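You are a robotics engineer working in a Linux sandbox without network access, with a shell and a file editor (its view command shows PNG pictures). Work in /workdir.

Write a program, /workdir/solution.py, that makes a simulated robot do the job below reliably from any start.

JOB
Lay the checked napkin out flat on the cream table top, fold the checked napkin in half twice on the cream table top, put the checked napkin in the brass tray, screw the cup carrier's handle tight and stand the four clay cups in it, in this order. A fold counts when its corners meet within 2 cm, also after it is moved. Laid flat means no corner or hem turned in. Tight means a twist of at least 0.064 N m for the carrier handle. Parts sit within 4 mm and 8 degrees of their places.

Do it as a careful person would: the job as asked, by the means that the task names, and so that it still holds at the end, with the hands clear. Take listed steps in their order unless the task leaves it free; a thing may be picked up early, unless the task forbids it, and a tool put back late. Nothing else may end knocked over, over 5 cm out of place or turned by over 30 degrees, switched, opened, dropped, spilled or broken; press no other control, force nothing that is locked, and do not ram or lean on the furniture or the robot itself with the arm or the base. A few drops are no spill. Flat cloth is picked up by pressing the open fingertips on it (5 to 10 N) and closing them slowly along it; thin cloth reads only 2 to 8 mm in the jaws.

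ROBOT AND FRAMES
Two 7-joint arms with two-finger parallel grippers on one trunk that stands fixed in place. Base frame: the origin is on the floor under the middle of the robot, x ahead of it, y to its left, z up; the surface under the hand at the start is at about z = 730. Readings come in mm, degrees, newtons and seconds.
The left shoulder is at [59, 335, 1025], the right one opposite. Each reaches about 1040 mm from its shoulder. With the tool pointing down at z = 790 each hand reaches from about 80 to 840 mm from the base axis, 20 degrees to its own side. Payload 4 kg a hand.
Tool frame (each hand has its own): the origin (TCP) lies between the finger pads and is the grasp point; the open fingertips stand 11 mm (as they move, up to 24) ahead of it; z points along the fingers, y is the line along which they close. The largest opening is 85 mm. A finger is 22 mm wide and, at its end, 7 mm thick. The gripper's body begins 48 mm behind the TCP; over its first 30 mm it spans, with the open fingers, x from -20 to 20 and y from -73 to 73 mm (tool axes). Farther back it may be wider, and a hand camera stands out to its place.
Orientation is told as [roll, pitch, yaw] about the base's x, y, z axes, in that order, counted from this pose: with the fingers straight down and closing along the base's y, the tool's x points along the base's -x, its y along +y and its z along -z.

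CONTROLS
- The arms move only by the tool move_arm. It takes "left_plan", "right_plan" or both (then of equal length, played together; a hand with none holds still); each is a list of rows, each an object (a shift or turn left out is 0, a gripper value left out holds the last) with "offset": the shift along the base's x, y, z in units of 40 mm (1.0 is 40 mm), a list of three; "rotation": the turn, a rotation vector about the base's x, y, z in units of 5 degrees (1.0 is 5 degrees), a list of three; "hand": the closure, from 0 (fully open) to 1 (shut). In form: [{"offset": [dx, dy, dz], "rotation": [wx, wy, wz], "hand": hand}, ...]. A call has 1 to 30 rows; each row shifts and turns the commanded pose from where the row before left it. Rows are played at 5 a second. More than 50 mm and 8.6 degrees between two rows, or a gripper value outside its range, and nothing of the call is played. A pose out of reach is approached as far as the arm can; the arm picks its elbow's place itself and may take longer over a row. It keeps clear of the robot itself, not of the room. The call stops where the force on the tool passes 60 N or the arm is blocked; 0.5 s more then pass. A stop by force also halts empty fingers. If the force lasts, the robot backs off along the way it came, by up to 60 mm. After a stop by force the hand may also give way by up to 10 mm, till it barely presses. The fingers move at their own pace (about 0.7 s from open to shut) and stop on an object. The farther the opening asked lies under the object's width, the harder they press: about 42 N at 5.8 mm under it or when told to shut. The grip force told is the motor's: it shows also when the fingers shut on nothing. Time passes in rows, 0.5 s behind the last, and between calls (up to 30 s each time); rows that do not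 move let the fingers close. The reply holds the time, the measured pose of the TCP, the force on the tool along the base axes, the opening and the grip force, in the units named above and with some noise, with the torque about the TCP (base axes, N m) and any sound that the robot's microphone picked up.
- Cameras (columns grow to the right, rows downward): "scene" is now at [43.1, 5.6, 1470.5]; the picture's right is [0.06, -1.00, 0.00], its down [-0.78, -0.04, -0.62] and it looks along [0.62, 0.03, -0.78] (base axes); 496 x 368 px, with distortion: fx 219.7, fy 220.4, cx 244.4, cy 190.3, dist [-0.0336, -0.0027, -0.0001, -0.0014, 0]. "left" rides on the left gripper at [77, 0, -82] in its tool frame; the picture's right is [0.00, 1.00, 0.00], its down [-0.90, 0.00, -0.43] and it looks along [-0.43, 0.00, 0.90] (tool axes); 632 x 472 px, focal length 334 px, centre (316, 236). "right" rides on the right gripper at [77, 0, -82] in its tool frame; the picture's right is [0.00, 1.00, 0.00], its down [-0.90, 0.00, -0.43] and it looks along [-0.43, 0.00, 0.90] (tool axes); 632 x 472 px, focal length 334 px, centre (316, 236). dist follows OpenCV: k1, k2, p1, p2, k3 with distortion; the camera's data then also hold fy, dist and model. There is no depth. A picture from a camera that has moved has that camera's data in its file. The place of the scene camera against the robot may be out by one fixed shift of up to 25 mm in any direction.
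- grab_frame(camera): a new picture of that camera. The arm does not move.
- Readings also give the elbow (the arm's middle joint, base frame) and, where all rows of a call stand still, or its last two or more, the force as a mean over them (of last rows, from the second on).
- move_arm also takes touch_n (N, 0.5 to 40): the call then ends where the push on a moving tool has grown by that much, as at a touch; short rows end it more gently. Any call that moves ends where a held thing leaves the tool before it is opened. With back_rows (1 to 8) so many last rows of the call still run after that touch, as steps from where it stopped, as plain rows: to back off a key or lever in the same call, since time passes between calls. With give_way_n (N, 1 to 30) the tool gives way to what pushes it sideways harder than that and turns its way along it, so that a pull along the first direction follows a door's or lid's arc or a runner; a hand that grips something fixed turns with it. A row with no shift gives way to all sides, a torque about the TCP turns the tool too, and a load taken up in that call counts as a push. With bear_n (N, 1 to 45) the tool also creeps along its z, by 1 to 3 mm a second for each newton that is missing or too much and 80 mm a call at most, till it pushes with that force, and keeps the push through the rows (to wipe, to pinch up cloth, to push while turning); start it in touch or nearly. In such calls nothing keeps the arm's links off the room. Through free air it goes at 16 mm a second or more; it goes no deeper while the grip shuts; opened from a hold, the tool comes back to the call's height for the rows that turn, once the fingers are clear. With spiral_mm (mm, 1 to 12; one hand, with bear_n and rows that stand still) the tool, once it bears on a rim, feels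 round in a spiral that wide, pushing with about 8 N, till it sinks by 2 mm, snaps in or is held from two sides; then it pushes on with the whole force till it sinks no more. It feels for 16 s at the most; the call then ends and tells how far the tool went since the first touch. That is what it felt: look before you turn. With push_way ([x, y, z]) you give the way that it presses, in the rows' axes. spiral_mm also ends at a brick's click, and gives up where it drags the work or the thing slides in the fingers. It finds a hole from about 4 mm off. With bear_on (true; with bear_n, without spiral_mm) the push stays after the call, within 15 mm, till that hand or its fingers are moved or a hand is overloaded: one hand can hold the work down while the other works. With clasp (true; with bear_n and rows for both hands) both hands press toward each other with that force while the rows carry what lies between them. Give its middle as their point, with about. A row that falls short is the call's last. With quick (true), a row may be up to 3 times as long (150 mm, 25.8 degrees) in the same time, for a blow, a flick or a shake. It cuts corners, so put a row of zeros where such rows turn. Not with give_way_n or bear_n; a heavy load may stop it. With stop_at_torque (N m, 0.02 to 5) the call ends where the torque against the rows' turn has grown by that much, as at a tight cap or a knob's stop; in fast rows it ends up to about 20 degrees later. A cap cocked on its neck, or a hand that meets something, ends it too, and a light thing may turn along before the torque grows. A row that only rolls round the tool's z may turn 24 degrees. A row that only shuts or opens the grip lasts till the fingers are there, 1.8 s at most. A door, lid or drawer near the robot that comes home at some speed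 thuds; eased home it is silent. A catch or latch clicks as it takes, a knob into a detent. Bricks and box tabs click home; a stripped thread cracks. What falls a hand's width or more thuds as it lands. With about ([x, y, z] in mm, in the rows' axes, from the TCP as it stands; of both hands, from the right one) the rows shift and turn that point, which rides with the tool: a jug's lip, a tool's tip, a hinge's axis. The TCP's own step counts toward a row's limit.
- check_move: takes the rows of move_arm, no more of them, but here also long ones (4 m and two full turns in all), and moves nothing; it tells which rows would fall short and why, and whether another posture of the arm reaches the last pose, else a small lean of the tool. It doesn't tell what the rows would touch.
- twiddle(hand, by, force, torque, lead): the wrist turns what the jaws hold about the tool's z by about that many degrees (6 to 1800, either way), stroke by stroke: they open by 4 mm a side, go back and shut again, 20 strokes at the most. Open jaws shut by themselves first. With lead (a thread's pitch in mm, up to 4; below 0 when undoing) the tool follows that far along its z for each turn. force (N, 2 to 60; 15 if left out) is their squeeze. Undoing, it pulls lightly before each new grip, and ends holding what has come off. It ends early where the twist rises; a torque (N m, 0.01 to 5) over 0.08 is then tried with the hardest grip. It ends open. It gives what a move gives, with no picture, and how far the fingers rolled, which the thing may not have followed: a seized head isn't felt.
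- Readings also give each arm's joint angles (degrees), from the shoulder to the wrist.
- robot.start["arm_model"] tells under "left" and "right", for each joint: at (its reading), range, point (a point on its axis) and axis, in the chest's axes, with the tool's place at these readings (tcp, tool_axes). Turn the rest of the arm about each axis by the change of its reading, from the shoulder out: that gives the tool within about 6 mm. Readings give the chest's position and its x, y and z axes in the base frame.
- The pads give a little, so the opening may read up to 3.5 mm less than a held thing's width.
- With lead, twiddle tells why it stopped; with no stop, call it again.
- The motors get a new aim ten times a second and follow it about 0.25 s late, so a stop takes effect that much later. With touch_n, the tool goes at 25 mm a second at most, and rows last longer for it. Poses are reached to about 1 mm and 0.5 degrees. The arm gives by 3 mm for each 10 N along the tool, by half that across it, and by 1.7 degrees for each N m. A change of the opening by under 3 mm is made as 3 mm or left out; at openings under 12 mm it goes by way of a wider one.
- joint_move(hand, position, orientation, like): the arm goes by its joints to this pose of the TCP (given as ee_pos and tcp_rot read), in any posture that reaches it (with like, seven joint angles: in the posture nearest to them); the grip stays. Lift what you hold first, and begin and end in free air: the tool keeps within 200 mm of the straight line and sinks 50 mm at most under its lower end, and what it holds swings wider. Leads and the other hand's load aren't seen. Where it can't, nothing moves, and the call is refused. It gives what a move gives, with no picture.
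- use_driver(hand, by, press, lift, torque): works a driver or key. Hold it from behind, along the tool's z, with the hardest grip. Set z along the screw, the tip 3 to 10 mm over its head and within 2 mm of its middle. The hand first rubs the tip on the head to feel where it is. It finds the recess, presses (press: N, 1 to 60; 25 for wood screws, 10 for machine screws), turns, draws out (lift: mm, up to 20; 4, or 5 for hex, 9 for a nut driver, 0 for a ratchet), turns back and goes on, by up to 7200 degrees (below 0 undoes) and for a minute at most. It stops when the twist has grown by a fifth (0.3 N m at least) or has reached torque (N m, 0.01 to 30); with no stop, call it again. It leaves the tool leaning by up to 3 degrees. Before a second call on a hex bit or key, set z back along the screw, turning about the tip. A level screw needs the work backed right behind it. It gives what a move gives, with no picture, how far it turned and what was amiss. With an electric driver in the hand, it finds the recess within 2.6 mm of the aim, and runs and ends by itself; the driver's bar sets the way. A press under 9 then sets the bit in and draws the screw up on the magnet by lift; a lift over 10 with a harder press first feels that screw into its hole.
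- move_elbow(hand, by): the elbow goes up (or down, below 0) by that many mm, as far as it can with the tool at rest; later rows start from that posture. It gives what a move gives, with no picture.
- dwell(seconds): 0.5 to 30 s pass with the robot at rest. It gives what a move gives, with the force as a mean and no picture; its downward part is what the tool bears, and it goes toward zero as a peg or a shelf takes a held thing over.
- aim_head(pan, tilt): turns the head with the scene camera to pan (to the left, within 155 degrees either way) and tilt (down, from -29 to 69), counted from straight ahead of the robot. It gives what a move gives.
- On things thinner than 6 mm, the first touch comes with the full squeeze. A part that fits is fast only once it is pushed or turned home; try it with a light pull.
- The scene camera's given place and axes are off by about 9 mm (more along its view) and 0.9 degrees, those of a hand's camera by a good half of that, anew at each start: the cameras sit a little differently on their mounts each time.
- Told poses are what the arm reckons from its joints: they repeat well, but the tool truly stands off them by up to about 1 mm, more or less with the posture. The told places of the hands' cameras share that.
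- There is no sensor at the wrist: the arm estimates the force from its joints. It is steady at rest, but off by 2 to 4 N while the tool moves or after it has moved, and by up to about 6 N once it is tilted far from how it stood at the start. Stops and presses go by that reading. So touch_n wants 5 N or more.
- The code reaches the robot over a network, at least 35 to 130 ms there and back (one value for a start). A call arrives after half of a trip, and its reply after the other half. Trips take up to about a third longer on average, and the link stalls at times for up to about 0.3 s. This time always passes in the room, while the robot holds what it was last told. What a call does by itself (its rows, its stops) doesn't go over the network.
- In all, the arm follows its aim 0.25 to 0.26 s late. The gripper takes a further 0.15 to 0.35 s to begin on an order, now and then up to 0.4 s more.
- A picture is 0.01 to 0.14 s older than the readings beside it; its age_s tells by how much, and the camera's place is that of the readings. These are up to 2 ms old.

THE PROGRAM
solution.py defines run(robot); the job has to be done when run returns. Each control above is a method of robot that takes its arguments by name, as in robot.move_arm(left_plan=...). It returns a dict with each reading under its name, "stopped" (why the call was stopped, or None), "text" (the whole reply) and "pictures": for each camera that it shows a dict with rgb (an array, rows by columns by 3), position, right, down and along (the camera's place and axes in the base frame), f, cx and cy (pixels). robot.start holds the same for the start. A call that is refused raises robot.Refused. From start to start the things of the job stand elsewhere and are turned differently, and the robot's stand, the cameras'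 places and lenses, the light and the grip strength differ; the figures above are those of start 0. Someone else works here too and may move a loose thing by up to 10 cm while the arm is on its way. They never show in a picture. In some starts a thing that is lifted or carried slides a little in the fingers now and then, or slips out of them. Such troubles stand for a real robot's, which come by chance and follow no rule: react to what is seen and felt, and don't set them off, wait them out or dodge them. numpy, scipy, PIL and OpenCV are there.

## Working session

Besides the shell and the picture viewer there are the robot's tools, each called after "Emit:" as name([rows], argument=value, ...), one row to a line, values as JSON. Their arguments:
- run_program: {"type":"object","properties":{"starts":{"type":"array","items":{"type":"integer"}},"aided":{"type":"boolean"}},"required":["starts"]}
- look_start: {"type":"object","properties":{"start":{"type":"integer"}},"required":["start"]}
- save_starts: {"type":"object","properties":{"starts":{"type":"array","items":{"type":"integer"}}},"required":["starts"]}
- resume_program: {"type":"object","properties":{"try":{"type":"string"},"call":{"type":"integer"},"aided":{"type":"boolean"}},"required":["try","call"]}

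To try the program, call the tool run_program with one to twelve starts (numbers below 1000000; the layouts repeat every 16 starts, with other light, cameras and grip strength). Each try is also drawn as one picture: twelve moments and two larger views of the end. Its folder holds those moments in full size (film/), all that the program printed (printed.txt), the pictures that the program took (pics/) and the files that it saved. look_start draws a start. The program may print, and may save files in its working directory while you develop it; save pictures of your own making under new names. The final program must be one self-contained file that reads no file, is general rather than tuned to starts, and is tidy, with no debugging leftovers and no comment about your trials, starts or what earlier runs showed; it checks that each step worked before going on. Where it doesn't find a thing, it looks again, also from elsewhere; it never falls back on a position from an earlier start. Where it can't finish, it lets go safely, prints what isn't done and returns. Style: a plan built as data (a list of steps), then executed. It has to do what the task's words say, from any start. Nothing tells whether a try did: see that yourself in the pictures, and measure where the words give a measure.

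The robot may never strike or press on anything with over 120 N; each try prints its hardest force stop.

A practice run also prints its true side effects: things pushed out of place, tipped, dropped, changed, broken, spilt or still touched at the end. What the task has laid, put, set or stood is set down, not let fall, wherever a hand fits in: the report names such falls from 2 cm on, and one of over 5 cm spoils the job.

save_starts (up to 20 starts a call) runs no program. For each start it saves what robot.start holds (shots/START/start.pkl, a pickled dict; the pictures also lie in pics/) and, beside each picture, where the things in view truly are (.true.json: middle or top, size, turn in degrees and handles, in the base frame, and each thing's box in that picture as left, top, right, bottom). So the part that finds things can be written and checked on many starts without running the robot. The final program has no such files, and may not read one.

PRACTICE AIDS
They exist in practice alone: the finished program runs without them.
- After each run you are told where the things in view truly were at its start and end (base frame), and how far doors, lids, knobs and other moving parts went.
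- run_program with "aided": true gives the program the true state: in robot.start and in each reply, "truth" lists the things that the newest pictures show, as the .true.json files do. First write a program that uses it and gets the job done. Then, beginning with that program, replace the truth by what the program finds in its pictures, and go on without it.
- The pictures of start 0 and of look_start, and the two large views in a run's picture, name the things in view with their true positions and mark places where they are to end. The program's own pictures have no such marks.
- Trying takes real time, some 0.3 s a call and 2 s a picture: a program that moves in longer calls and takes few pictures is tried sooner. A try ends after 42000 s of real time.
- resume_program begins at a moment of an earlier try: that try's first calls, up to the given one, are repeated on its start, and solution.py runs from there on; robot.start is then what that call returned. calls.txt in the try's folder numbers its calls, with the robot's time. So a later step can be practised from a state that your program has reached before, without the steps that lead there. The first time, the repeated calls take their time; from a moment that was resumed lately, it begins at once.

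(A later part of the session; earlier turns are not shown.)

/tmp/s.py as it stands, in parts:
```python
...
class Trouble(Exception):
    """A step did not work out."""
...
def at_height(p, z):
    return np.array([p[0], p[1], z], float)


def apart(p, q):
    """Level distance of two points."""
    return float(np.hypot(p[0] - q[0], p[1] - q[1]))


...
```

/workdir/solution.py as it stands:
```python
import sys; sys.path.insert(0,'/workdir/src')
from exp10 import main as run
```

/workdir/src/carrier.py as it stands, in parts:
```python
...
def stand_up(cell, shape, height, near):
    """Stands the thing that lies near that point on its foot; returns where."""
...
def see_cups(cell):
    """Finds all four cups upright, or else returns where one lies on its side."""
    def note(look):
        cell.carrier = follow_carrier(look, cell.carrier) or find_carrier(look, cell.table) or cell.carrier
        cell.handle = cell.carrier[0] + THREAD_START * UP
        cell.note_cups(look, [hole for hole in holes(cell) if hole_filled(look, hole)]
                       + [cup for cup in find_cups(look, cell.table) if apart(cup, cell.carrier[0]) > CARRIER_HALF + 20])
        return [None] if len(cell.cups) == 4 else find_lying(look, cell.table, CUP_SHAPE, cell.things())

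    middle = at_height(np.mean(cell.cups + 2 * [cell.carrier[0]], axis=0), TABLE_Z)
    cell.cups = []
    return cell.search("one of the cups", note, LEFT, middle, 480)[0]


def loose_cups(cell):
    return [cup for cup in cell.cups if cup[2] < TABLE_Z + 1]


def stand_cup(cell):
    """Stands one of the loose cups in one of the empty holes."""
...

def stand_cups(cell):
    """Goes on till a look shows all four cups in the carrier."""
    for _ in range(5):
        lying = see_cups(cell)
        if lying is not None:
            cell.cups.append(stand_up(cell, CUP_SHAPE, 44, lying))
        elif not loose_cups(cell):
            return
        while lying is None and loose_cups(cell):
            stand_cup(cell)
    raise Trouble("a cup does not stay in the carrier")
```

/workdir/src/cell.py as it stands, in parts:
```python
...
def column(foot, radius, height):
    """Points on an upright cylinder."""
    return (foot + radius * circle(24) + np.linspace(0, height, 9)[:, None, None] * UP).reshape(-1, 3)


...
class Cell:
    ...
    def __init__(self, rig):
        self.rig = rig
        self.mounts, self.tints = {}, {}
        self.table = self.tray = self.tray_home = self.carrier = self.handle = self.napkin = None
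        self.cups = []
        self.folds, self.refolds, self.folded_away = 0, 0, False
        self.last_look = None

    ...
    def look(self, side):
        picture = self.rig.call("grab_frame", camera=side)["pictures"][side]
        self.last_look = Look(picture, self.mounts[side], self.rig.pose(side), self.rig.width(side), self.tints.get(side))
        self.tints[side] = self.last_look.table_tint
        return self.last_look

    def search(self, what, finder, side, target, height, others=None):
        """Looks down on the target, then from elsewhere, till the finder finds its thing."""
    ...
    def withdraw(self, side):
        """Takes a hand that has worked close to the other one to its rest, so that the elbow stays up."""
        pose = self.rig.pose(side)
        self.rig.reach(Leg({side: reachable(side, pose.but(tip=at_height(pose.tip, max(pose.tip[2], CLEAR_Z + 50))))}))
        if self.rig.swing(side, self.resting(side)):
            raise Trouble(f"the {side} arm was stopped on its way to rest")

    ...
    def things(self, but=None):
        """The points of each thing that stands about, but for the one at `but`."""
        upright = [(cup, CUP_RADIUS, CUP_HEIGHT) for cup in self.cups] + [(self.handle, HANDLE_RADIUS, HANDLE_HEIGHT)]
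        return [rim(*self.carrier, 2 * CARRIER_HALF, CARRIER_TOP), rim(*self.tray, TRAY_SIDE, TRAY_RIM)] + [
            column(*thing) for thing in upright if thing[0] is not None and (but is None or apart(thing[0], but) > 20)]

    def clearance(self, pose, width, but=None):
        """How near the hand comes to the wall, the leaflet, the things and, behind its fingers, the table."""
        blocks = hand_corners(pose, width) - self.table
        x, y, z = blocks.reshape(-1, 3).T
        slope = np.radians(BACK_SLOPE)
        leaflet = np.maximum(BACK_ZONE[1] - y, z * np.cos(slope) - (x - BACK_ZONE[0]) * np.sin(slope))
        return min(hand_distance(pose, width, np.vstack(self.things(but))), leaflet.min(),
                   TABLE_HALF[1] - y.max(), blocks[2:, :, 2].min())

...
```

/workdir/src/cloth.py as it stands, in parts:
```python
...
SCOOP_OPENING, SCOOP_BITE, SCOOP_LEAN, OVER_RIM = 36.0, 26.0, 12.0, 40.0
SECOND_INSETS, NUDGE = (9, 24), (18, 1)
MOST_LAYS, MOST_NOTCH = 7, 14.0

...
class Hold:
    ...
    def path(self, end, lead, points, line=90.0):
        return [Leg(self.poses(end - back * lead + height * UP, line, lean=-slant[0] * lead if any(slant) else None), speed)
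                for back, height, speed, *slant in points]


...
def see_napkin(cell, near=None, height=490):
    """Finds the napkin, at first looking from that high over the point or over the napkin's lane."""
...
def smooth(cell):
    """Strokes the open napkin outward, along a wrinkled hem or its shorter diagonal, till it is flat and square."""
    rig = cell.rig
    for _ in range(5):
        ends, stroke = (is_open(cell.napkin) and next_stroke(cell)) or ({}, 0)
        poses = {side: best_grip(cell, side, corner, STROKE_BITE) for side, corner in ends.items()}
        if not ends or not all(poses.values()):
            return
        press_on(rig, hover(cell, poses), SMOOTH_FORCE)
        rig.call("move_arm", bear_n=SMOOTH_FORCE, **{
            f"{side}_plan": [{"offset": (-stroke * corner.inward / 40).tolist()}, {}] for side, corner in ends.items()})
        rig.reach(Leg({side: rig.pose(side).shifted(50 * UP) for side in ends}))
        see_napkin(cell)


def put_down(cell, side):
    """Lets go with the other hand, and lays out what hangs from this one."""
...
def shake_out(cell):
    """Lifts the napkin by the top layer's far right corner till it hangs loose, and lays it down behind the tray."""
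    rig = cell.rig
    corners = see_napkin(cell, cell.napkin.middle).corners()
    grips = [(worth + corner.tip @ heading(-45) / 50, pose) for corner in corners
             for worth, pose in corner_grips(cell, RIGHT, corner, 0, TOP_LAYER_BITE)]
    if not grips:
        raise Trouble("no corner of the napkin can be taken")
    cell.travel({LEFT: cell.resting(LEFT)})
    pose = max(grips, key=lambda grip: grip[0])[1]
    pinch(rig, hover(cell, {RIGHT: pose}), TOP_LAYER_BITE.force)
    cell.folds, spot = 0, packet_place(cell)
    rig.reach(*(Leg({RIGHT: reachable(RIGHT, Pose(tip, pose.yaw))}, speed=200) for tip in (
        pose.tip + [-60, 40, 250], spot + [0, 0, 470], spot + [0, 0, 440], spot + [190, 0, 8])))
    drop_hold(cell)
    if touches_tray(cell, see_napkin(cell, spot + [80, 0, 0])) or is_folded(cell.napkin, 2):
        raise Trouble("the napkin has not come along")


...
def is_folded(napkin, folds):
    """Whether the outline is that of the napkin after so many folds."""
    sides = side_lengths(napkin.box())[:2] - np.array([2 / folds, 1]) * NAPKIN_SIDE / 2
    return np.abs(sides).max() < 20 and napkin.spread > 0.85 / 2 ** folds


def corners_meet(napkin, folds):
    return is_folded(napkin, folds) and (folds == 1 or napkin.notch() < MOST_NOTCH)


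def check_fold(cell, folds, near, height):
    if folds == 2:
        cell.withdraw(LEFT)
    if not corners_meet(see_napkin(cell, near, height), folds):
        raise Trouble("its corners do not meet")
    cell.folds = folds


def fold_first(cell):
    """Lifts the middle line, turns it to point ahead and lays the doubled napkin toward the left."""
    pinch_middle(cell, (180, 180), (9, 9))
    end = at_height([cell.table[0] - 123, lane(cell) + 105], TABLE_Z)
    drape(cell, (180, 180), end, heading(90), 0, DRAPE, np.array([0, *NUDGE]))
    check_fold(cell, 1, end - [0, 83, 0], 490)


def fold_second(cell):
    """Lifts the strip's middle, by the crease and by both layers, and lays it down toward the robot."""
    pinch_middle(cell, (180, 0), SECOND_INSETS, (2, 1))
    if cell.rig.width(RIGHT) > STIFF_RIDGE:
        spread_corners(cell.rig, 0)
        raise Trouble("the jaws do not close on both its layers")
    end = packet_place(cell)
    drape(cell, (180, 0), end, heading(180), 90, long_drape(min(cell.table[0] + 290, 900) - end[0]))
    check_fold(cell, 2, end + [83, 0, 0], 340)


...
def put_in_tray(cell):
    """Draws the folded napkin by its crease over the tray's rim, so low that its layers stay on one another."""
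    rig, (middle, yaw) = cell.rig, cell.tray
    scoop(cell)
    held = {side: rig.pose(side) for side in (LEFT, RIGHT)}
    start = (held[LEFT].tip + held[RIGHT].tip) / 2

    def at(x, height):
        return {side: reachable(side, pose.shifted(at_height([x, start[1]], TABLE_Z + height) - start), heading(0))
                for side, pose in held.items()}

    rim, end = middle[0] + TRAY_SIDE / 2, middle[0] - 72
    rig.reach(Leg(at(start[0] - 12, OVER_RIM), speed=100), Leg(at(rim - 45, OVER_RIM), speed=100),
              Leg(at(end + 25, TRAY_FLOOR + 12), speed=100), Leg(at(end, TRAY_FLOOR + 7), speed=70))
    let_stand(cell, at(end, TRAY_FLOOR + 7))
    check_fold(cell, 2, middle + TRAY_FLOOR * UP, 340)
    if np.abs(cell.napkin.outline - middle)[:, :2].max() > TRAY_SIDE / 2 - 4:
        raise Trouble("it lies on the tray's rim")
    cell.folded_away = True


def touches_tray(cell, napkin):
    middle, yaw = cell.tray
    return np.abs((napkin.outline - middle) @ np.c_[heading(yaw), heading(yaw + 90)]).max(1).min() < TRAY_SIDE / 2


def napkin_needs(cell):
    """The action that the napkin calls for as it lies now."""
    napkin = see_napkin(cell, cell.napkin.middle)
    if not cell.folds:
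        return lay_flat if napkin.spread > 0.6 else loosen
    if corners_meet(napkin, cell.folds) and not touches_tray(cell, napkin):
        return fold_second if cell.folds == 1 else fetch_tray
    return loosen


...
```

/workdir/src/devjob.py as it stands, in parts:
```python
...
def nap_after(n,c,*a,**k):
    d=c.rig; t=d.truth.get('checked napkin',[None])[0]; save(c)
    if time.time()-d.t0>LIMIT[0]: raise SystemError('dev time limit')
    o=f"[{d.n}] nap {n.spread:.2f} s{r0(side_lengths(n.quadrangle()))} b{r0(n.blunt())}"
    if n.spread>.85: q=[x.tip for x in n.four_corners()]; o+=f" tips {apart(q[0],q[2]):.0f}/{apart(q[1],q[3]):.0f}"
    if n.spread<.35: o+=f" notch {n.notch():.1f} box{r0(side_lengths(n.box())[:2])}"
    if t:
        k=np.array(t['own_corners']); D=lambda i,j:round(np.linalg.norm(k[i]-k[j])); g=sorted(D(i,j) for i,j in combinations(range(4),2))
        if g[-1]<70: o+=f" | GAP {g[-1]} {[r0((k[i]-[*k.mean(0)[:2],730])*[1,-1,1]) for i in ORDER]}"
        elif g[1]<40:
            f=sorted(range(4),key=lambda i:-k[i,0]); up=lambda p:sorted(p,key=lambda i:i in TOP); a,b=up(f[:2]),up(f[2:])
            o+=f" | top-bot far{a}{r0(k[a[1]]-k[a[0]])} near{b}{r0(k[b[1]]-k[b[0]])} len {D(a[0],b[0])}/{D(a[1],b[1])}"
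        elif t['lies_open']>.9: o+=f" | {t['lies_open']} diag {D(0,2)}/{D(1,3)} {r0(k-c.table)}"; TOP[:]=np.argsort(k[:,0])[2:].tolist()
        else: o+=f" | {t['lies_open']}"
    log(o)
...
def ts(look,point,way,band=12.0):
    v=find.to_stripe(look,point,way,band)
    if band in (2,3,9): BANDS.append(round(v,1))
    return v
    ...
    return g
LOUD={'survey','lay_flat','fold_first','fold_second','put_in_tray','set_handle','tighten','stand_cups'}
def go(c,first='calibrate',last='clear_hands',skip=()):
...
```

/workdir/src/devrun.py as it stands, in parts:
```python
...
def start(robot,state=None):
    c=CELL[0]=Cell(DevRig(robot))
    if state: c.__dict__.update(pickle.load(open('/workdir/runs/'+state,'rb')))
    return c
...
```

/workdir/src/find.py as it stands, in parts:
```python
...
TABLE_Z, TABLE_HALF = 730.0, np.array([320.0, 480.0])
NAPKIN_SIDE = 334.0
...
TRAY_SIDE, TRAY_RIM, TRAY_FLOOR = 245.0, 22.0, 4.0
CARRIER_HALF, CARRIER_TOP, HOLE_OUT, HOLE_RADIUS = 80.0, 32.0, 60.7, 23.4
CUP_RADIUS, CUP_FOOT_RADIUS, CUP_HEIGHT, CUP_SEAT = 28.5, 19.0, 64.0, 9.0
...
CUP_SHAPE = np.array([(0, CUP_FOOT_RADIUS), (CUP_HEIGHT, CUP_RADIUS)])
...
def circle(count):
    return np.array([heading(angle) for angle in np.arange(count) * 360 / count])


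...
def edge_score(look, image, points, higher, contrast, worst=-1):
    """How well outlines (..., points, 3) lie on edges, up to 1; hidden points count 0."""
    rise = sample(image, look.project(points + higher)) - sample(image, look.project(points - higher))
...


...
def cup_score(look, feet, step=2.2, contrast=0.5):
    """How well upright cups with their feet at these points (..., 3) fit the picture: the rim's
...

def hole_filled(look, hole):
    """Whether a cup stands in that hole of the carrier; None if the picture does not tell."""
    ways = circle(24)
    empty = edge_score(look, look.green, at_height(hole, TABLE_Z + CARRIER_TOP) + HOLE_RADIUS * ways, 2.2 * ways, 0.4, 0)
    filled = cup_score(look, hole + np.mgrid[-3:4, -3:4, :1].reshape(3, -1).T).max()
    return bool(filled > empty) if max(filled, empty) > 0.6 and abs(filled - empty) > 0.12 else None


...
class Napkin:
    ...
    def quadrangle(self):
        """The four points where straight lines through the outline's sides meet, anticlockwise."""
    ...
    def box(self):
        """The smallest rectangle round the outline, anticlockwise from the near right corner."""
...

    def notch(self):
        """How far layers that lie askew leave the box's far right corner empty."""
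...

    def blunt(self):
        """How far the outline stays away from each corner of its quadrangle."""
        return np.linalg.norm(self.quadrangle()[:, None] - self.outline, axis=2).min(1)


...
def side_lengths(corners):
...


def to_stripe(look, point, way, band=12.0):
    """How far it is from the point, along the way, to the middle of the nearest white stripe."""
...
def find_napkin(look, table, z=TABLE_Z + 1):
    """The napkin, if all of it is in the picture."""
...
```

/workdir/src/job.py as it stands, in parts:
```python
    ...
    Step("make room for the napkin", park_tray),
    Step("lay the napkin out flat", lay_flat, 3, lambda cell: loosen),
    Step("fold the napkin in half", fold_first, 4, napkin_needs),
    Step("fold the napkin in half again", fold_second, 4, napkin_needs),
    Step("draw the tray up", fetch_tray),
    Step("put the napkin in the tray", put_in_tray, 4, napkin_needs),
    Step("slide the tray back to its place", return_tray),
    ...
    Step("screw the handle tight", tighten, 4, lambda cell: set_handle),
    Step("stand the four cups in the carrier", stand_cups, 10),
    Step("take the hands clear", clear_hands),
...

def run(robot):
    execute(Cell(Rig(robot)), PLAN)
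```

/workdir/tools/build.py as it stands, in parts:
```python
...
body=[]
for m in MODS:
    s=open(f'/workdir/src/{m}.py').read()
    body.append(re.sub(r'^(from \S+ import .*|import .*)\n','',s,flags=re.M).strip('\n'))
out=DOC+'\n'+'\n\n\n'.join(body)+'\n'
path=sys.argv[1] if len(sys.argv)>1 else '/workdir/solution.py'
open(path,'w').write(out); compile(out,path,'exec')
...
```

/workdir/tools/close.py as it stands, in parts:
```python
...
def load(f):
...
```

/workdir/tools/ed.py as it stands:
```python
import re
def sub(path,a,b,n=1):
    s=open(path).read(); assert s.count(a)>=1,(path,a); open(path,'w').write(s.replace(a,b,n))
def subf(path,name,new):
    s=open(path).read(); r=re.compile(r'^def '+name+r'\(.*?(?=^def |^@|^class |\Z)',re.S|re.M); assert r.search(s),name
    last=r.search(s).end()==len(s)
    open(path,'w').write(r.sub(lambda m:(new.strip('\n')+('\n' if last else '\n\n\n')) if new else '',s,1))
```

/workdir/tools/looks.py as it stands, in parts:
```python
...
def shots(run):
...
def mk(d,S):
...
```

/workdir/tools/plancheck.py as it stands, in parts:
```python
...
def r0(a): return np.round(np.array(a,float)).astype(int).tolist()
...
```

```bash
cd /workdir; cat > /tmp/t3.py <<'E'
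import sys; sys.path.insert(0,'/workdir/tools')
from looks import *
R_=pickle.load(open('/workdir/viz/feat.pkl','rb'))
for fn,kind,k,table,mounts,tints in R_:
    if kind!=1 or int(fn.split('/')[3][:3])<85: continue
    d=pickle.load(open(fn,'rb')); look=mk(d,dict(mounts=mounts,tints=tints)); n=find_napkin(look,table,732)
    o=np.argsort(k[:,0]); P=[sorted(k[o[2:]],key=lambda p:p[2]),sorted(k[o[:2]],key=lambda p:p[2])]
    q=side_lengths(n.quadrangle())
    print(fn.split('/')[3],fn[-13:-10],'box',np.round(side_lengths(n.box())[:2]),'quad',np.round(q),'blunt',np.round(n.blunt()),'far',np.round(P[0][1]-P[0][0]),'near',np.round(P[1][1]-P[1][0]))
E
python3 /tmp/t3.py; grep -h -E "GAP|top-bot" runs/088_*/log.txt | cut -c1-200 | head -60
```

```text
085_start402 059 box [336. 169.] quad [335. 162. 327. 162.] blunt [6. 5. 1. 1.] far [ 0. -1.  8.] near [ 2. -2.  2.]
085_start406 082 box [336. 167.] quad [335. 163. 331. 165.] blunt [5. 1. 0. 2.] far [ 1. -8.  5.] near [ 1. -4.  3.]
085_start408 083 box [337. 169.] quad [333. 166. 331. 159.] blunt [4. 4. 0. 3.] far [-3. -3.  1.] near [ 5. -1.  1.]
086_start1 046 box [337. 167.] quad [334. 159. 330. 166.] blunt [6. 1. 1. 1.] far [ 1. -2.  3.] near [ 2. -3.  4.]
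087_start500 067 box [338. 168.] quad [335. 164. 332. 166.] blunt [4. 1. 0. 0.] far [ 3. -3.  9.] near [ 2. -2.  2.]
087_start501 057 box [336. 166.] quad [334. 158. 331. 162.] blunt [5. 2. 1. 0.] far [ 0. -3.  1.] near [ 4. -2.  4.]
087_start502 083 box [337. 166.] quad [333. 162. 334. 164.] blunt [3. 2. 0. 1.] far [-1. -3.  6.] near [0. 0. 7.]
087_start503 092 box [336. 168.] quad [335. 161. 330. 165.] blunt [6. 1. 2. 1.] far [ 0. -2.  6.] near [ 1. -3.  2.]
087_start504 073 box [337. 168.] quad [334. 156. 330. 164.] blunt [4. 4. 2. 1.] far [-4. -1.  2.] near [-1. -5.  9.]
087_start505 078 box [336. 163.] quad [334. 161. 334. 159.] blunt [5. 1. 0. 4.] far [ 2. -3.  6.] near [ 0. -3.  2.]
087_start506 069 box [335. 169.] quad [334. 165. 330. 163.] blunt [5. 7. 0. 1.] far [1. 2. 0.] near [ 4. -2.  3.]
087_start507 075 box [337. 164.] quad [334. 152. 333. 161.] blunt [5. 0. 0. 1.] far [ 1. -1.  5.] near [ 7. -3.  3.]
087_start508 090 box [338. 168.] quad [334. 166. 333. 159.] blunt [3. 4. 3. 3.] far [-3. -2.  7.] near [ 0. -7.  4.]
087_start509 093 box [337. 167.] quad [334. 159. 332. 164.] blunt [4. 1. 1. 1.] far [ 0. -3.  1.] near [ 2. -3.  5.]
088_start600 113 box [338. 168.] quad [336. 158. 329. 163.] blunt [2. 4. 1. 0.] far [-7. -1.  7.] near [ 0. -6.  4.]
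088_start601 075 box [341. 172.] quad [340. 157. 331. 168.] blunt [12.  1.  0.  2.] far [10. -2.  5.] near [ 11. -17.   0.]
088_start602 071 box [337. 167.] quad [336. 163. 327. 161.] blunt [5. 5. 1. 1.] far [  3. -10.   0.] near [ 2. -4.  4.]
088_start603 078 box [337. 167.] quad [334. 164. 328. 152.] blunt [4. 3. 0. 0.] far [-1. -3.  1.] near [1. 2. 4.]
088_start604 071 box [336. 165.] quad [334. 154. 331. 164.] blunt [5. 0. 1. 0.] far [ 1. -6.  3.] near [ 2. -2.  3.]
088_start605 094 box [336. 166.] quad [334. 156. 332. 166.] blunt [3. 3. 1. 1.] far [2. 3. 3.] near [-12.  -8.   1.]
088_start606 084 box [337. 166.] quad [335. 161. 333. 163.] blunt [3. 2. 0. 0.] far [-3. -1.  9.] near [1. 1. 6.]
088_start607 060 box [336. 166.] quad [335. 164. 332. 163.] blunt [5. 1. 0. 0.] far [ 2. -5.  6.] near [ 2. -3.  4.]
088_start608 074 box [340. 166.] quad [339. 155. 330. 164.] blunt [6. 2. 4. 1.] far [-7. -1.  4.] near [ 3. -2.  1.]
088_start609 077 box [337. 168.] quad [335. 163. 332. 166.] blunt [5. 2. 1. 1.] far [ 2. -3.  3.] near [ 1. -5.  2.]
088_start610 060 box [337. 166.] quad [334. 156. 330. 159.] blunt [5. 2. 1. 1.] far [-1. -1.  5.] near [ 3. -2.  3.]
088_start611 077 box [337. 166.] quad [334. 160. 331. 164.] blunt [5. 1. 1. 2.] far [-1. -2.  7.] near [ 1. -3.  4.]
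[113] nap 0.48 s[336,158,329,163] b[2,4,1,0] | top-bot far[0,1][-7,-1,7] near[3,2][0,-6,4] len 337/330
[119] nap 0.48 s[336,160,329,162] b[2,4,2,2] | top-bot far[0,1][-7,-1,7] near[3,2][0,-6,4] len 337/330
[125] nap 0.48 s[336,159,329,162] b[2,4,1,1] | top-bot far[0,1][-7,-1,7] near[3,2][0,-6,4] len 337/330
[131] nap 0.48 s[336,160,329,161] b[2,4,1,2] | top-bot far[0,1][-7,-1,7] near[3,2][0,-6,4] len 337/330
[75] nap 0.49 s[340,157,331,168] b[12,1,0,2] | top-bot far[1,0][10,-2,5] near[2,3][11,-17,0] len 337/336
[90] nap 0.25 s[164,172,169,169] b[1,6,3,2] notch 8.9 box[173,174] | GAP 26 [[-12,11,1],[4,-9,4],[4,-8,5],[4,5,10]]
[98] nap 0.25 s[165,172,169,169] b[2,6,5,2] notch 8.9 box[172,174] | GAP 26 [[-12,11,1],[4,-9,4],[4,-8,5],[4,5,10]]
[102] nap 0.25 s[167,172,167,168] b[5,8,5,1] notch 12.0 box[173,174] | GAP 26 [[-12,11,1],[4,-9,4],[4,-8,5],[4,5,10]]
[108] nap 0.25 s[165,172,169,169] b[1,7,3,2] notch 9.0 box[172,174] | GAP 26 [[-12,11,1],[4,-9,4],[4,-8,5],[4,5,10]]
[112] nap 0.25 s[165,172,168,168] b[4,8,5,1] notch 12.2 box[172,174] | GAP 26 [[-12,11,1],[4,-9,4],[4,-8,5],[4,5,10]]
[118] nap 0.25 s[165,172,169,169] b[2,6,4,2] notch 8.9 box[172,174] | GAP 26 [[-12,11,1],[4,-9,4],[4,-8,5],[4,5,10]]
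[122] nap 0.25 s[167,172,167,167] b[4,8,5,1] notch 12.0 box[171,174] | GAP 26 [[-12,11,1],[4,-9,4],[4,-8,5],[4,5,10]]
[130] nap 0.25 s[165,171,169,169] b[2,6,3,2] notch 9.0 box[172,174] | GAP 26 [[-12,11,1],[4,-9,4],[4,-8,5],[4,5,10]]
[71] nap 0.48 s[336,163,327,161] b[5,5,1,1] | top-bot far[1,0][3,-10,0] near[2,3][2,-4,4] len 335/336
[85] nap 0.25 s[171,168,166,166] b[2,5,1,5] notch 9.9 box[173,172] | GAP 27 [[-6,6,1],[2,-4,4],[6,-14,4],[-1,12,3]]
[93] nap 0.25 s[171,170,166,166] b[1,5,2,5] notch 10.3 box[173,172] | GAP 27 [[-6,6,1],[2,-4,4],[6,-14,4],[-1,12,3]]
[97] nap 0.25 s[169,167,165,166] b[3,5,2,5] notch 9.7 box[172,171] | GAP 27 [[-6,6,1],[2,-4,4],[6,-14,4],[-1,12,3]]
[78] nap 0.48 s[334,164,328,152] b[4,3,0,0] | top-bot far[1,0][-1,-3,1] near[2,3][1,2,4] len 338/336
[94] nap 0.24 s[171,165,160,156] b[4,5,3,2] notch 7.3 box[170,166] | GAP 20 [[-8,2,1],[-4,3,4],[8,-9,4],[2,3,8]]
[96] nap 0.24 s[171,165,163,158] b[3,6,2,3] notch 8.8 box[173,165] | GAP 20 [[-8,2,1],[-4,3,4],[8,-9,4],[2,3,8]]
[71] nap 0.48 s[334,154,331,164] b[5,0,1,0] | top-bot far[1,0][1,-6,3] near[2,3][2,-2,3] len 336/335
[88] nap 0.24 s[169,164,166,161] b[1,7,13,4] notch 9.5 box[173,168] | GAP 19 [[-8,2,1],[1,-4,5],[8,-6,6],[-2,7,12]]
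[90] nap 0.25 s[172,165,168,161] b[1,9,14,6] notch 11.5 box[174,168] | GAP 19 [[-8,2,1],[1,-4,5],[8,-6,6],[-2,7,12]]
[94] nap 0.48 s[334,156,332,166] b[3,3,1,1] | top-bot far[1,0][2,3,3] near[2,3][-12,-8,1] len 322/336
[108] nap 0.24 s[167,164,167,162] b[0,1,0,1] notch 3.0 box[170,167] | GAP 17 [[-2,5,2],[-5,-7,3],[3,2,11],[5,1,14]]
[116] nap 0.25 s[167,165,167,162] b[0,2,0,1] notch 3.1 box[170,167] | GAP 17 [[-2,5,2],[-5,-7,3],[3,2,11],[5,1,14]]
[120] nap 0.24 s[166,164,167,161] b[0,3,1,2] notch 6.1 box[170,167] | GAP 17 [[-2,5,2],[-5,-7,3],[3,2,11],[5,1,14]]
[84] nap 0.48 s[335,161,333,163] b[3,2,0,0] | top-bot far[1,0][-3,-1,9] near[2,3][1,1,6] len 336/332
[98] nap 0.25 s[170,165,169,164] b[1,3,0,0] notch 7.0 box[171,168] | GAP 16 [[-4,2,2],[1,2,8],[4,-4,5],[0,0,17]]
[106] nap 0.25 s[170,165,169,164] b[1,3,1,1] notch 5.7 box[171,167] | GAP 16 [[-4,2,2],[1,2,8],[4,-4,5],[0,0,17]]
[110] nap 0.25 s[169,164,167,164] b[2,4,2,1] notch 7.9 box[171,166] | GAP 16 [[-4,2,2],[1,2,8],[4,-4,5],[0,0,17]]
[60] nap 0.49 s[335,164,332,163] b[5,1,0,0] | top-bot far[1,0][2,-5,6] near[2,3][2,-3,4] len 335/335
[75] nap 0.25 s[168,167,167,167] b[1,0,2,3] notch 1.4 box[169,170] | GAP 15 [[-5,3,1],[-1,-1,4],[2,-3,5],[5,2,12]]
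[83] nap 0.25 s[168,167,167,167] b[1,0,1,3] notch 1.9 box[170,169] | GAP 15 [[-5,3,1],[-1,-1,4],[2,-3,5],[5,2,12]]
[87] nap 0.25 s[166,166,165,165] b[2,2,2,3] notch 4.7 box[169,168] | GAP 15 [[-5,3,1],[-1,-1,4],[2,-3,5],[5,2,12]]
[74] nap 0.48 s[339,155,330,164] b[6,2,4,1] | top-bot far[0,1][-7,-1,4] near[3,2][-3,2,-1] len 335/331
[88] nap 0.25 s[174,168,167,164] b[3,4,1,2] notch 7.0 box[175,169] | GAP 21 [[-8,4,2],[0,0,3],[8,-4,14],[0,0,16]]
[96] nap 0.25 s[173,167,167,164] b[3,3,1,2] notch 7.4 box[175,169] | GAP 21 [[-8,4,2],[0,0,3],[8,-4,14],[0,0,16]]
[100] nap 0.25 s[172,166,165,164] b[4,5,1,3] notch 8.4 box[173,168] | GAP 21 [[-8,4,2],[0,0,3],[8,-4,14],[0,0,16]]
[77] nap 0.49 s[335,163,332,166] b[5,2,1,1] | top-bot far[1,0][2,-3,3] near[2,3][1,-5,2] len 336/337
[91] nap 0.25 s[167,165,170,168] b[1,1,0,2] notch 3.3 box[171,169] | GAP 11 [[-6,2,1],[0,-3,2],[2,-1,3],[4,3,7]]
[99] nap 0.25 s[167,166,169,167] b[1,1,0,1] notch 2.4 box[170,170] | GAP 11 [[-6,2,1],[0,-3,2],[2,-1,3],[4,3,7]]
[103] nap 0.25 s[166,165,169,166] b[2,2,1,3] notch 5.8 box[171,169] | GAP 11 [[-6,2,1],[0,-3,2],[2,-1,3],[4,3,7]]
[60] nap 0.47 s[334,156,330,159] b[5,2,1,1] | top-bot far[1,0][-1,-1,5] near[2,3][3,-2,3] len 337/333
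[75] nap 0.24 s[169,166,168,158] b[1,5,5,6] notch 7.2 box[171,172] | GAP 17 [[-8,0,1],[7,-6,3],[3,0,3],[-1,7,11]]
[83] nap 0.24 s[169,166,166,158] b[1,5,5,5] notch 7.0 box[171,172] | GAP 17 [[-8,0,1],[7,-6,3],[3,0,3],[-1,7,11]]
[87] nap 0.24 s[168,165,164,157] b[2,5,6,6] notch 8.6 box[170,169] | GAP 17 [[-8,0,1],[7,-6,3],[3,0,3],[-1,7,11]]
[77] nap 0.48 s[334,160,331,164] b[5,1,1,2] | top-bot far[1,0][-1,-2,7] near[2,3][1,-3,4] len 335/333
[91] nap 0.25 s[168,163,169,166] b[2,1,1,6] notch 4.4 box[171,168] | GAP 13 [[-4,-2,1],[-1,-2,4],[4,0,6],[1,4,11]]
[99] nap 0.25 s[167,162,169,166] b[1,1,1,7] notch 4.0 box[172,168] | GAP 13 [[-4,-2,1],[-1,-2,4],[4,0,6],[1,4,11]]
[103] nap 0.25 s[167,163,168,165] b[2,2,2,7] notch 5.3 box[171,166] | GAP 13 [[-4,-2,1],[-1,-2,4],[4,0,6],[1,4,11]]
```

```bash
cd /workdir; sed -n 20,26p runs/091_start712/calls.txt | cut -c1-600; cat runs/091_start712/pics/070_left.json | cut -c1-600; echo; cat src/dev2.py; ls runs/091_start712/film | head -20; cat runs/091_start712/printed.txt | head; cat runs/089*/log.txt | cut -c1-220; cat runs/090*/log.txt | cut -c1-220
```

```text
20 38.3 s move_arm
21 38.4 s grab_frame
22 39.5 s move_arm
23 41.2 s move_arm
24 41.3 s grab_frame
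25 43.1 s move_arm
26 44.4 s move_arm
{"position": [558.8, 414.8, 1209.6], "right": [0.0072, -1.0, -0.0027], "down": [-0.9757, -0.0077, 0.2188], "along": [-0.2188, 0.0011, -0.9758], "f": 333.7, "cx": 316.0, "cy": 236.0, "age_s": 0.09}

"""Development rig: logs calls, saves pictures with truth."""
import json, os, time, pickle
import numpy as np
from motion import *
def startno(): return int(os.getcwd().split('start')[-1].split('_')[0])
class DevRig(Rig):
    def __init__(s,robot):
        super().__init__(robot); s.n=0; s.maxelbow=0; s.tw=[]; s.grips=[]; s.truth={}; s.t0=time.time(); s.take(robot.start)
        if 'left_ee_pos' not in s.reading: s.call('dwell',seconds=0.5)
    def take(s,r):
        by={}
        for t in r.get('truth') or []: by.setdefault(t['name'],[]).append(t)
        s.truth.update(by)
    def call(s,control,**k):
        r=super().call(control,**k); s.n+=1; s.take(r)
        if s.n>4: s.maxelbow=max(s.maxelbow,s.reading['left_elbow'][1])
        if control=='move_arm' and any(p[-1].get('hand')==1.0 and len(p)<3 for q,p in k.items() if q.endswith('_plan')): s.grips.append(f"{r['time_s']%100:.1f}:"+'/'.join(f"{r[a+'_width']},{r[a+'_grasp_force']:.0f},{r[a+'_wrist_force'][2]:.0f}" for a in(LEFT,RIGHT)))
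        if control=='twiddle': s.tw.append(round(r['fingers rolled']))
        if r.get('stopped') and 'as was asked' not in r['stopped'] and 'torque asked' not in r['stopped']: print('  stopped:',r['stopped'][:150])
        for cam,p in r.get('pictures',{}).items():
            os.makedirs('shots',exist_ok=True)
            pickle.dump({'pic':p,'cam':cam,'truth':r.get('truth'),'reading':{k:v for k,v in s.reading.items() if k not in('pictures','text','truth','arm_model')}},open(f'shots/{s.n:03d}_{cam}.pkl','wb'))
        return r
    def move(s,*legs,**k):
        st=super().move(*legs,**k)
        off=max(np.linalg.norm(s.pose(a).tip-g.tip) for a,g in legs[-1].goals.items())
        if st and 'left the tool' in st: print('  SLIP at',[np.round(s.pose(a).tip).tolist() for a in legs[-1].goals],s.n)
        elif off>10 and not k: print('  SHORT by',round(off),[l[:300] for l in s.reading['text'].split('\n') if not l.startswith(('left_','right_','chest','head','time_s','truth'))][:3],[np.round(s.pose(a).tip).tolist() for a in(LEFT,RIGHT)],s.reading['left_joint angles'])
        return st
    def pic(s,cam): return s.call('grab_frame',camera=cam)['pictures'][cam]
    def thing(s,name): return s.truth[name][0]
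    def corners(s): return np.array(s.thing('checked napkin')['own_corners'])
    def show(s,tag,arms=(LEFT,RIGHT),nap=True):
        o=f"[{s.n}] t={s.reading['time_s']} rt={time.time()-s.t0:.0f} {tag}:"
        for a in arms:
            p=s.pose(a); r=s.reading
            o+=f" {a[0].upper()}{np.round(p.tip).astype(int).tolist()} y{p.yaw:.0f} l{np.linalg.norm(p.lean):.0f} w{r[a+'_width']} F{np.round(r[a+'_wrist_force']).astype(int).tolist()} j3={r[a+'_joint angles'][2]:.0f} ey={r[a+'_elbow'][1]:.0f}"
        if nap: o+=f" nap{s.corners().astype(int).tolist()} {s.thing('checked napkin')['lies_open']}"
        print(o.replace(', ',','))
00_0s.png
01_22s.png
02_36s.png
03_66s.png
04_90s.png
05_128s.png
06_157s.png
07_199s.png
08_223s.png
09_274s.png
10_305s.png
11_341s.png
[8] t=196 rt=76 done fetch_tray
[10] nap 0.25 s[168,167,166,167] b[2,1,1,3] notch 2.4 box[170,169] | GAP 15 [[-5,3,1],[-1,-1,4],[2,-3,5],[5,2,12]]
   scoop 15.9:3.6,5,7/2.9,27,6 18.0:2.4,27,0/2.9,27,6
   [18] scooped w2.4/2.9 gap 12 A[139,29,1] B[143,26,4] C[146,24,5] D[146,30,11]
   [21] laid w2.4/2.4 gap 10 A[148,25,5] B[149,23,8] C[147,25,8] D[145,31,13]
[26] nap 0.20 s[128,167,144,168] b[1,2,2,1] notch 4.1 box[145,170] | GAP 10 [[0,-1,5],[2,-3,8],[-1,-1,8],[-2,4,14]]
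TROUBLE in put_in_tray its corners do not meet
[2] nap 0.24 s[164,166,165,165] b[2,1,2,4] notch 3.1 box[168,168] | GAP 15 [[5,2,12],[2,-3,5],[-1,-1,4],[-5,3,1]]
     c [[68,-201,12],[65,-196,5],[62,-198,4],[58,-202,1]] [[47,-183,59],[-170,-300,290]]
   pinch l[47,-183] y298 l18  91.6:1.6,27,4/85.2,0,-2
     c [[64,-197,16],[64,-197,4],[61,-199,3],[57,-202,1]] [[48,-183,6],[-170,-300,290]]
     c [[-38,-56,56],[65,-198,7],[61,-201,4],[57,-203,1]] [[-55,-40,52],[47,-183,59]]
   pinch r[47,-183] y165 l0  5.2:1.6,27,-0/3.1,5,4 7.2:1.6,27,-0/1.9,27,-1
     c [[-38,-56,56],[62,-197,2],[67,-194,1],[60,-206,1]] [[-55,-40,52],[48,-182,4]]
     c [[40,-8,9],[35,-261,2],[45,-265,6],[-175,-160,2]] [[35,12,6],[36,-242,5]]
   laid 1 255 rt1078
[26] nap 0.44 s[268,325,147,251] b[70,23,16,14] | 0.45
TROUBLE in <lambda> the napkin does not lie flat
```

```bash
cd /workdir; cat > /tmp/e1.py <<'E'
import sys; sys.path.insert(0,'/workdir/tools')
from ed import *
F,C,L,K,J='src/find.py','src/cell.py','src/cloth.py','src/carrier.py','src/job.py'
# carrier
subf(F,'hole_filled','''
def hole_filled(look, hole):
    """Whether the picture shows a cup in that hole of the carrier."""
    ways = circle(24)
    empty = edge_score(look, look.green, at_height(hole, TABLE_Z + CARRIER_TOP) + HOLE_RADIUS * ways, 2.2 * ways, 0.4, 0)
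    return cup_score(look, hole + np.mgrid[-3:4, -3:4, :1].reshape(3, -1).T).max() > np.clip(empty + 0.1, 0.6, 0.7)
''')
sub(C,"        self.cups = []\n        self.folds, self.refolds, self.folded_away = 0, 0, False","        self.cups, self.fallen = [], []\n        self.folds, self.packets, self.folded_away = 0, 0, False")
sub(C,"np.vstack(self.things(but))), leaflet","np.vstack(self.things(but) + self.fallen)), leaflet")
sub(K,'''    cell.cups = []
    return cell.search("one of the cups", note, LEFT, middle, 480)[0]''','''    cell.cups, cell.fallen = [], []
    lying = cell.search("one of the cups", note, LEFT, middle, 480)[0]
    return lying if lying is None else cell.search("one of the cups", note, LEFT, lying, 340)[0]''')
sub(K,'''"""Finds all four cups upright, or else returns where one lies on its side."""''','''"""Finds all four cups upright, or else returns where one lies on its side, after a second look from above it."""''')
subf(K,'stand_cups','''
def stand_cups(cell):
    """Goes on till a look shows all four cups in the carrier. Cups that crowd a fallen one are taken before it."""
    for _ in range(5):
        lying = see_cups(cell)
        if lying is None and not loose_cups(cell):
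            return
        if lying is not None and all(apart(cup, lying) > 110 for cup in loose_cups(cell)):
            cell.cups.append(stand_up(cell, CUP_SHAPE, 44, lying))
            continue
        cell.fallen = [] if lying is None else [column(lying, 36, 2 * CUP_RADIUS)]
        while loose_cups(cell):
            stand_cup(cell)
    raise Trouble("a cup does not stay in the carrier")
''')
# napkin
sub(F,'''    def blunt(self):''','''    def gap(self, folds):
        """About how far apart the corners lie after so many folds, from what the outline has over an exact fold's."""
        excess = side_lengths(self.box())[:2].sum() - NAPKIN_SIDE * (0.5 + 1 / folds)
        return 10.7 + 0.5 * excess + 0.4 * self.notch()

    def blunt(self):''')
sub(L,"MOST_LAYS, MOST_NOTCH = 7, 14.0","MOST_LAYS = 7\nGAP_ON_TABLE, GAP_IN_TRAY = 18.0, 19.5")
sub(L,'''    see_napkin(cell)
    if cell.folds:
        cell.folds, cell.refolds = 0, cell.refolds + 1
    smooth(cell)''','''    cell.folds = 0
    see_napkin(cell)
    smooth(cell)''')
subf(L,'corners_meet','''
def corners_meet(cell, folds, limit=GAP_ON_TABLE):
    """The limit leaves a margin for the estimate's error, which is given up after many tries."""
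    return is_folded(cell.napkin, folds) and cell.napkin.gap(folds) < limit + np.clip(cell.packets - 3, 0, 2)
''')
subf(L,'check_fold','''
def check_fold(cell, folds, near, limit=GAP_ON_TABLE):
    if folds == 2:
        cell.withdraw(LEFT)
    see_napkin(cell, near, 490 if folds == 1 else 340)
    if not corners_meet(cell, folds, limit):
        raise Trouble("its corners do not meet")
    cell.folds = folds
''')
sub(L,"check_fold(cell, 1, end - [0, 83, 0], 490)","check_fold(cell, 1, end - [0, 83, 0])")
sub(L,"    check_fold(cell, 2, end + [83, 0, 0], 340)","    cell.packets += 1\n    check_fold(cell, 2, end + [83, 0, 0])")
sub(L,"check_fold(cell, 2, middle + TRAY_FLOOR * UP, 340)","check_fold(cell, 2, middle + TRAY_FLOOR * UP, GAP_IN_TRAY)")
sub(L,"rig, (middle, yaw) = cell.rig, cell.tray\n    scoop","rig, middle = cell.rig, cell.tray[0]\n    scoop")
sub(L,"SECOND_INSETS, NUDGE = (9, 24), (18, 1)\n","")
sub(L,"np.array([0, *NUDGE]))","np.array([0, 18, 1]))")
sub(L,"SECOND_INSETS, (2, 1))","(9, 24), (2, 1))")
subf(L,'napkin_needs','''
def napkin_needs(cell):
    """The action that the napkin calls for as it lies now."""
    if touches_tray(cell, see_napkin(cell, cell.napkin.middle)):
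        return loosen
    if cell.folds and corners_meet(cell, cell.folds):
        return fold_second if cell.folds == 1 else fetch_tray
    return park_tray
''')
sub(L,"spot + [0, 0, 470], spot + [0, 0, 440], spot + [190, 0, 8])))","spot + [-20, 0, 470], spot + [-20, 0, 430], spot + [min(270, 870 - spot[0]), 0, 8])))")
sub(L,"see_napkin(cell, spot + [80, 0, 0])","see_napkin(cell, spot + [100, 0, 0])")
sub(J,'lay_flat, 3, lambda','lay_flat, 4, lambda')
sub(J,'fold_first, 4, napkin','fold_first, 6, napkin')
sub(J,'fold_second, 4, napkin','fold_second, 8, napkin')
sub(J,'put_in_tray, 4, napkin','put_in_tray, 6, napkin')
E
python3 /tmp/e1.py; cat > /tmp/t3.py <<'E'
import sys; sys.path.insert(0,'/workdir/tools')
from looks import *
R_=pickle.load(open('/workdir/viz/feat.pkl','rb'))
for K in (1,2):
  o=[]
  for fn,kind,k,table,mounts,tints in R_:
    if kind!=K or int(fn.split('/')[3][:3])<85: continue
    d=pickle.load(open(fn,'rb')); look=mk(d,dict(mounts=mounts,tints=tints)); n=find_napkin(look,table,k[:,2].min()+1)
    g=sorted(np.linalg.norm(a-b) for a,b in combinations(k,2))
    o.append((round(n.gap(K),1),round(g[1] if K==1 else g[-1]),fn.split('/')[3][-3:]+('t' if k[:,2].min()>733.5 else '')))
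  print(K,*sorted(o))
run=glob.glob('/workdir/runs/089*')[0]
for f,d,t,S in shots(run):
    if d['reading']['right_width']>80 and d['cam']=='right':
        n=find_napkin(mk(d,S),S['table'],np.array(t['own_corners'])[:,2].min()+1); print(f[-13:],n and (n.whole,side_lengths(n.box())[:2].round(),round(n.gap(2),1)))
E
python3 /tmp/t3.py
```

```text
1 (np.float64(10.3), 7, '505') (np.float64(11.8), 7, '604') (np.float64(12.4), 8, '507') (np.float64(12.4), 8, '607') (np.float64(12.6), 5, 'rt1') (np.float64(12.6), 10, '500') (np.float64(12.9), 7, '611') (np.float64(13.1), 6, '501') (np.float64(13.2), 9, '406') (np.float64(13.3), 5, '610') (np.float64(13.4), 6, '503') (np.float64(13.7), 8, '608t') (np.float64(13.7), 14, '605') (np.float64(13.8), 10, '606') (np.float64(13.9), 6, '509') (np.float64(14.0), 7, '502') (np.float64(14.2), 5, '603') (np.float64(14.3), 5, '609') (np.float64(14.5), 8, '402') (np.float64(14.6), 5, '408') (np.float64(14.9), 10, '602') (np.float64(15.8), 10, '504') (np.float64(15.8), 10, '600') (np.float64(16.2), 5, '506') (np.float64(16.4), 8, '508') (np.float64(18.1), 20, '601')
2 (np.float64(13.1), 10, '607t') (np.float64(13.1), 14, '406t') (np.float64(13.3), 17, '605') (np.float64(13.6), 13, '502') (np.float64(13.7), 13, '502') (np.float64(13.9), 15, '607') (np.float64(14.3), 15, '607') (np.float64(14.4), 13, '502') (np.float64(14.4), 20, '603') (np.float64(14.6), 16, '500') (np.float64(14.7), 14, '509') (np.float64(14.8), 17, '406') (np.float64(14.9), 13, '611') (np.float64(15.1), 11, '609') (np.float64(15.4), 13, '502') (np.float64(15.8), 12, '501') (np.float64(15.8), 16, '606') (np.float64(15.8), 18, '505') (np.float64(16.1), 19, '501t') (np.float64(16.7), 22, '503t') (np.float64(17.4), 20, '507') (np.float64(17.5), 17, 'rt1') (np.float64(17.8), 12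, '508') (np.float64(17.9), 19, '604') (np.float64(18.0), 17, '610') (np.float64(18.1), 21, '608') (np.float64(18.4), 17, '508') (np.float64(18.5), 20, '504') (np.float64(18.7), 15, '506') (np.float64(18.8), 44, '402t') (np.float64(19.3), 17, '503') (np.float64(19.3), 41, '402') (np.float64(20.1), 27, '602') (np.float64(20.3), 26, '601') (np.float64(21.9), 19, '507t') (np.float64(22.4), 21, '408') (np.float64(23.4), 25, '509t') (np.float64(24.1), 27, '504t') (np.float64(24.2), 22, '508t') (np.float64(27.9), 27, '507') (np.float64(28.8), 31, '408t') (np.float64(30.0), 28, '500t')
002_right.pkl (True, array([170., 169.]), np.float64(14.3))
004_right.pkl (False, array([170., 174.]), np.float64(20.0))
010_right.pkl (True, array([170., 169.]), np.float64(14.1))
026_right.pkl (True, array([165., 170.]), np.float64(13.1))
```

```bash
cd /workdir; cat > tools/devbuild.py <<'E'
"""Self-contained development build: the tidy program plus logging that is active in aided runs only."""
import re,sys,subprocess
subprocess.run(['python3','/workdir/tools/build.py'],check=True)
tidy=open('/workdir/solution.py').read()
dev='import json,os,time,pickle,sys,traceback,copy,glob\nfrom itertools import combinations\n'+'''
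class _G:
    def __getattr__(s,k): return globals()[k]
    def __setattr__(s,k,v): globals()[k]=v
cloth=carrier=find=cellmod=job=devrun=_G(); _to_stripe=to_stripe
'''
for m in ['dev2','devrun','devcar','devjob',sys.argv[1]]:
    s=open(f'/workdir/src/{m}.py').read()
    dev+=re.sub(r'^(from \S+ import .*|import .*)\n','',s,flags=re.M).replace('find.to_stripe(','_to_stripe(')+'\n'
names=lambda s:set(re.findall(r'^(?:def |class )?(\w+)\s*[(:=]',s,re.M))
clash=(names(dev)&names(tidy))-{'wrapf'}; assert not clash,clash
compile(dev,'dev','exec')
open('/workdir/solution.py','w').write(tidy.replace('def run(robot):\n','LOGGING = '+repr(dev)+'\n\n\ndef run(robot):\n    if robot.start.get("truth"):\n        exec(LOGGING, globals())\n        return main(robot)\n'))
E
cat > src/var.py <<'E'
from devjob import *
def main(robot):
    c=start(robot); LIMIT[0]=8400
    try: go(c)
    except Exception: traceback.print_exc(file=sys.stdout)
E
python3 - <<'E'
import sys; sys.path.insert(0,'/workdir/tools')
from ed import *
sub('src/devjob.py','''o+=f" notch {n.notch():.1f} box{r0(side_lengths(n.box())[:2])}"''','''o+=f" notch {n.notch():.1f} box{r0(side_lengths(n.box())[:2])} est {n.gap(2):.1f}"
    elif is_folded(n,1): o+=f" est {n.gap(1):.1f}"''')
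sub('src/devjob.py',"'put_in_tray','set_handle'","'put_in_tray','loosen','park_tray','return_tray','set_handle'")
sub('src/cloth.py',"GAP_ON_TABLE, GAP_IN_TRAY = 18.0, 19.5","GAP_IN_STRIP, GAP_ON_TABLE, GAP_IN_TRAY = 17.5, 20.5, 18.5")
sub('src/cloth.py',"def corners_meet(cell, folds, limit=GAP_ON_TABLE):","def corners_meet(cell, folds, limit):")
sub('src/cloth.py',"def check_fold(cell, folds, near, limit=GAP_ON_TABLE):","def check_fold(cell, folds, near, limit):")
sub('src/cloth.py',"check_fold(cell, 1, end - [0, 83, 0])","check_fold(cell, 1, end - [0, 83, 0], GAP_IN_STRIP)")
sub('src/cloth.py',"check_fold(cell, 2, end + [83, 0, 0])","check_fold(cell, 2, end + [83, 0, 0], GAP_ON_TABLE)")
sub('src/cloth.py','''    if cell.folds and corners_meet(cell, cell.folds):
        return fold_second if cell.folds == 1 else fetch_tray
''','''    if cell.folds == 1 and corners_meet(cell, 1, GAP_IN_STRIP + 2):
        return fold_second
    if cell.folds == 2 and corners_meet(cell, 2, GAP_ON_TABLE + 2):
        return fetch_tray
''')
E
python3 tools/devbuild.py var && python3 -m pyflakes solution.py 2>&1 | head; cat > /tmp/t4.py <<'E'
import sys,pickle,types,symtable,builtins
src=open('/workdir/solution.py').read(); g={'__name__':'sol'}; m=types.ModuleType('sol'); sys.modules['sol']=m; exec(compile(src,'s','exec'),m.__dict__); g=m.__dict__
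def undefined(src):
    bad=set()
    def walk(t):
        for s in t.get_symbols():
            if s.is_global() and s.is_referenced() and s.get_name() not in g and not hasattr(builtins,s.get_name()): bad.add(s.get_name())
        for c in t.get_children(): walk(c)
    walk(symtable.symtable(src,'s','exec')); return bad
print('undefined',undefined(src))
import re
t=src.split('LOGGING = ')[0]
print('unused',[n for n in g if not n.startswith('__') and len(re.findall(r'\b'+n+r'\b',t))<2])
print('unused methods',[n for n in re.findall(r'^    def (\w+)',t,re.M) if not n.startswith('__') and len(re.findall(r'\b'+n+r'\b',t))<2])
if 'LOGGING' in g: exec(g['LOGGING'],g); print('dev undefined',undefined(g['LOGGING']))
E
python3 /tmp/t4.py; cat tools/plancheck.py | head -30
```

```text
/workdir/solution.py 1848 lines
python3.13: No module named pyflakes
undefined {'main'}
unused ['Rig', 'Cell', 'STUD_TOP', 'execute', 'LOGGING']
unused methods []
dev undefined set()
# offline: can every layout's handle and cups be planned?
import sys,json,time; sys.path.insert(0,'/workdir/src')
from carrier import *
def r0(a): return np.round(np.array(a,float)).astype(int).tolist()
for s in range(16):
    T={}
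    for t in json.load(open(f'/workdir/shots/{s}/pics/000_scene.true.json'))['things']: T.setdefault(t['name'],[]).append(t)
    if not all(k in T for k in('cup carrier','carrier handle','clay tea cup','cream table top')): print(s,'missing',list(T)); continue
    c=Cell(None); c.table=at_height(T['cream table top'][0]['top'],730); c.tray=(c.at(-80,-320),0.); k=T['cup carrier'][0]
    c.carrier=(at_height(k['centre'],730),k['yaw']); c.handle=at_height(T['carrier handle'][0]['centre'],730); c.cups=[at_height(t['centre'],730) for t in T['clay tea cup']]
    def d(g,p,but): return f"y{p.yaw:.0f}/{c.clearance(p,g.opening,but):.0f}"
    def show(g,r): return f"l{np.dot(r[2].lean,heading(r[2].yaw)):.0f} {d(g,r[2],r[0])}>{d(g,r[3],r[0])}"
    o=f"{s} T{r0(c.table[:2])}"; t0=time.time()
    try:
        m=c.carrier[0]; sh=np.clip(m,[NEAREST_CARRIER,-np.inf,0],[np.inf,c.wall()-WALL_ROOM+4,np.inf])-m; o+=f' C{r0(m[:2])}'
        if np.linalg.norm(sh)>=8: o+=f" stud{r0(sh[:2])} "+show(BY_STUD,plan_transfer(c,BY_STUD,[c.carrier[0]],[c.carrier[0]+sh])); c.carrier=(c.carrier[0]+sh,c.carrier[1])
        o+=' H '+show(BY_KNOB,plan_transfer(c,BY_KNOB,[c.handle],[c.carrier[0]+37*UP])); c.handle=c.carrier[0]+37*UP
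        e=holes(c)
        while any(u[2]<731 for u in c.cups):
            r=plan_transfer(c,BY_RIM,[u for u in c.cups if u[2]<731],e); o+=' | '+show(BY_RIM,r)
            c.cups=[u for u in c.cups if u is not r[0]]+[r[1]]; e=[h for h in e if h is not r[1]]
    except Trouble as x: o+=f' TROUBLE {x}'
    print(o,f'{time.time()-t0:.0f}s')
```

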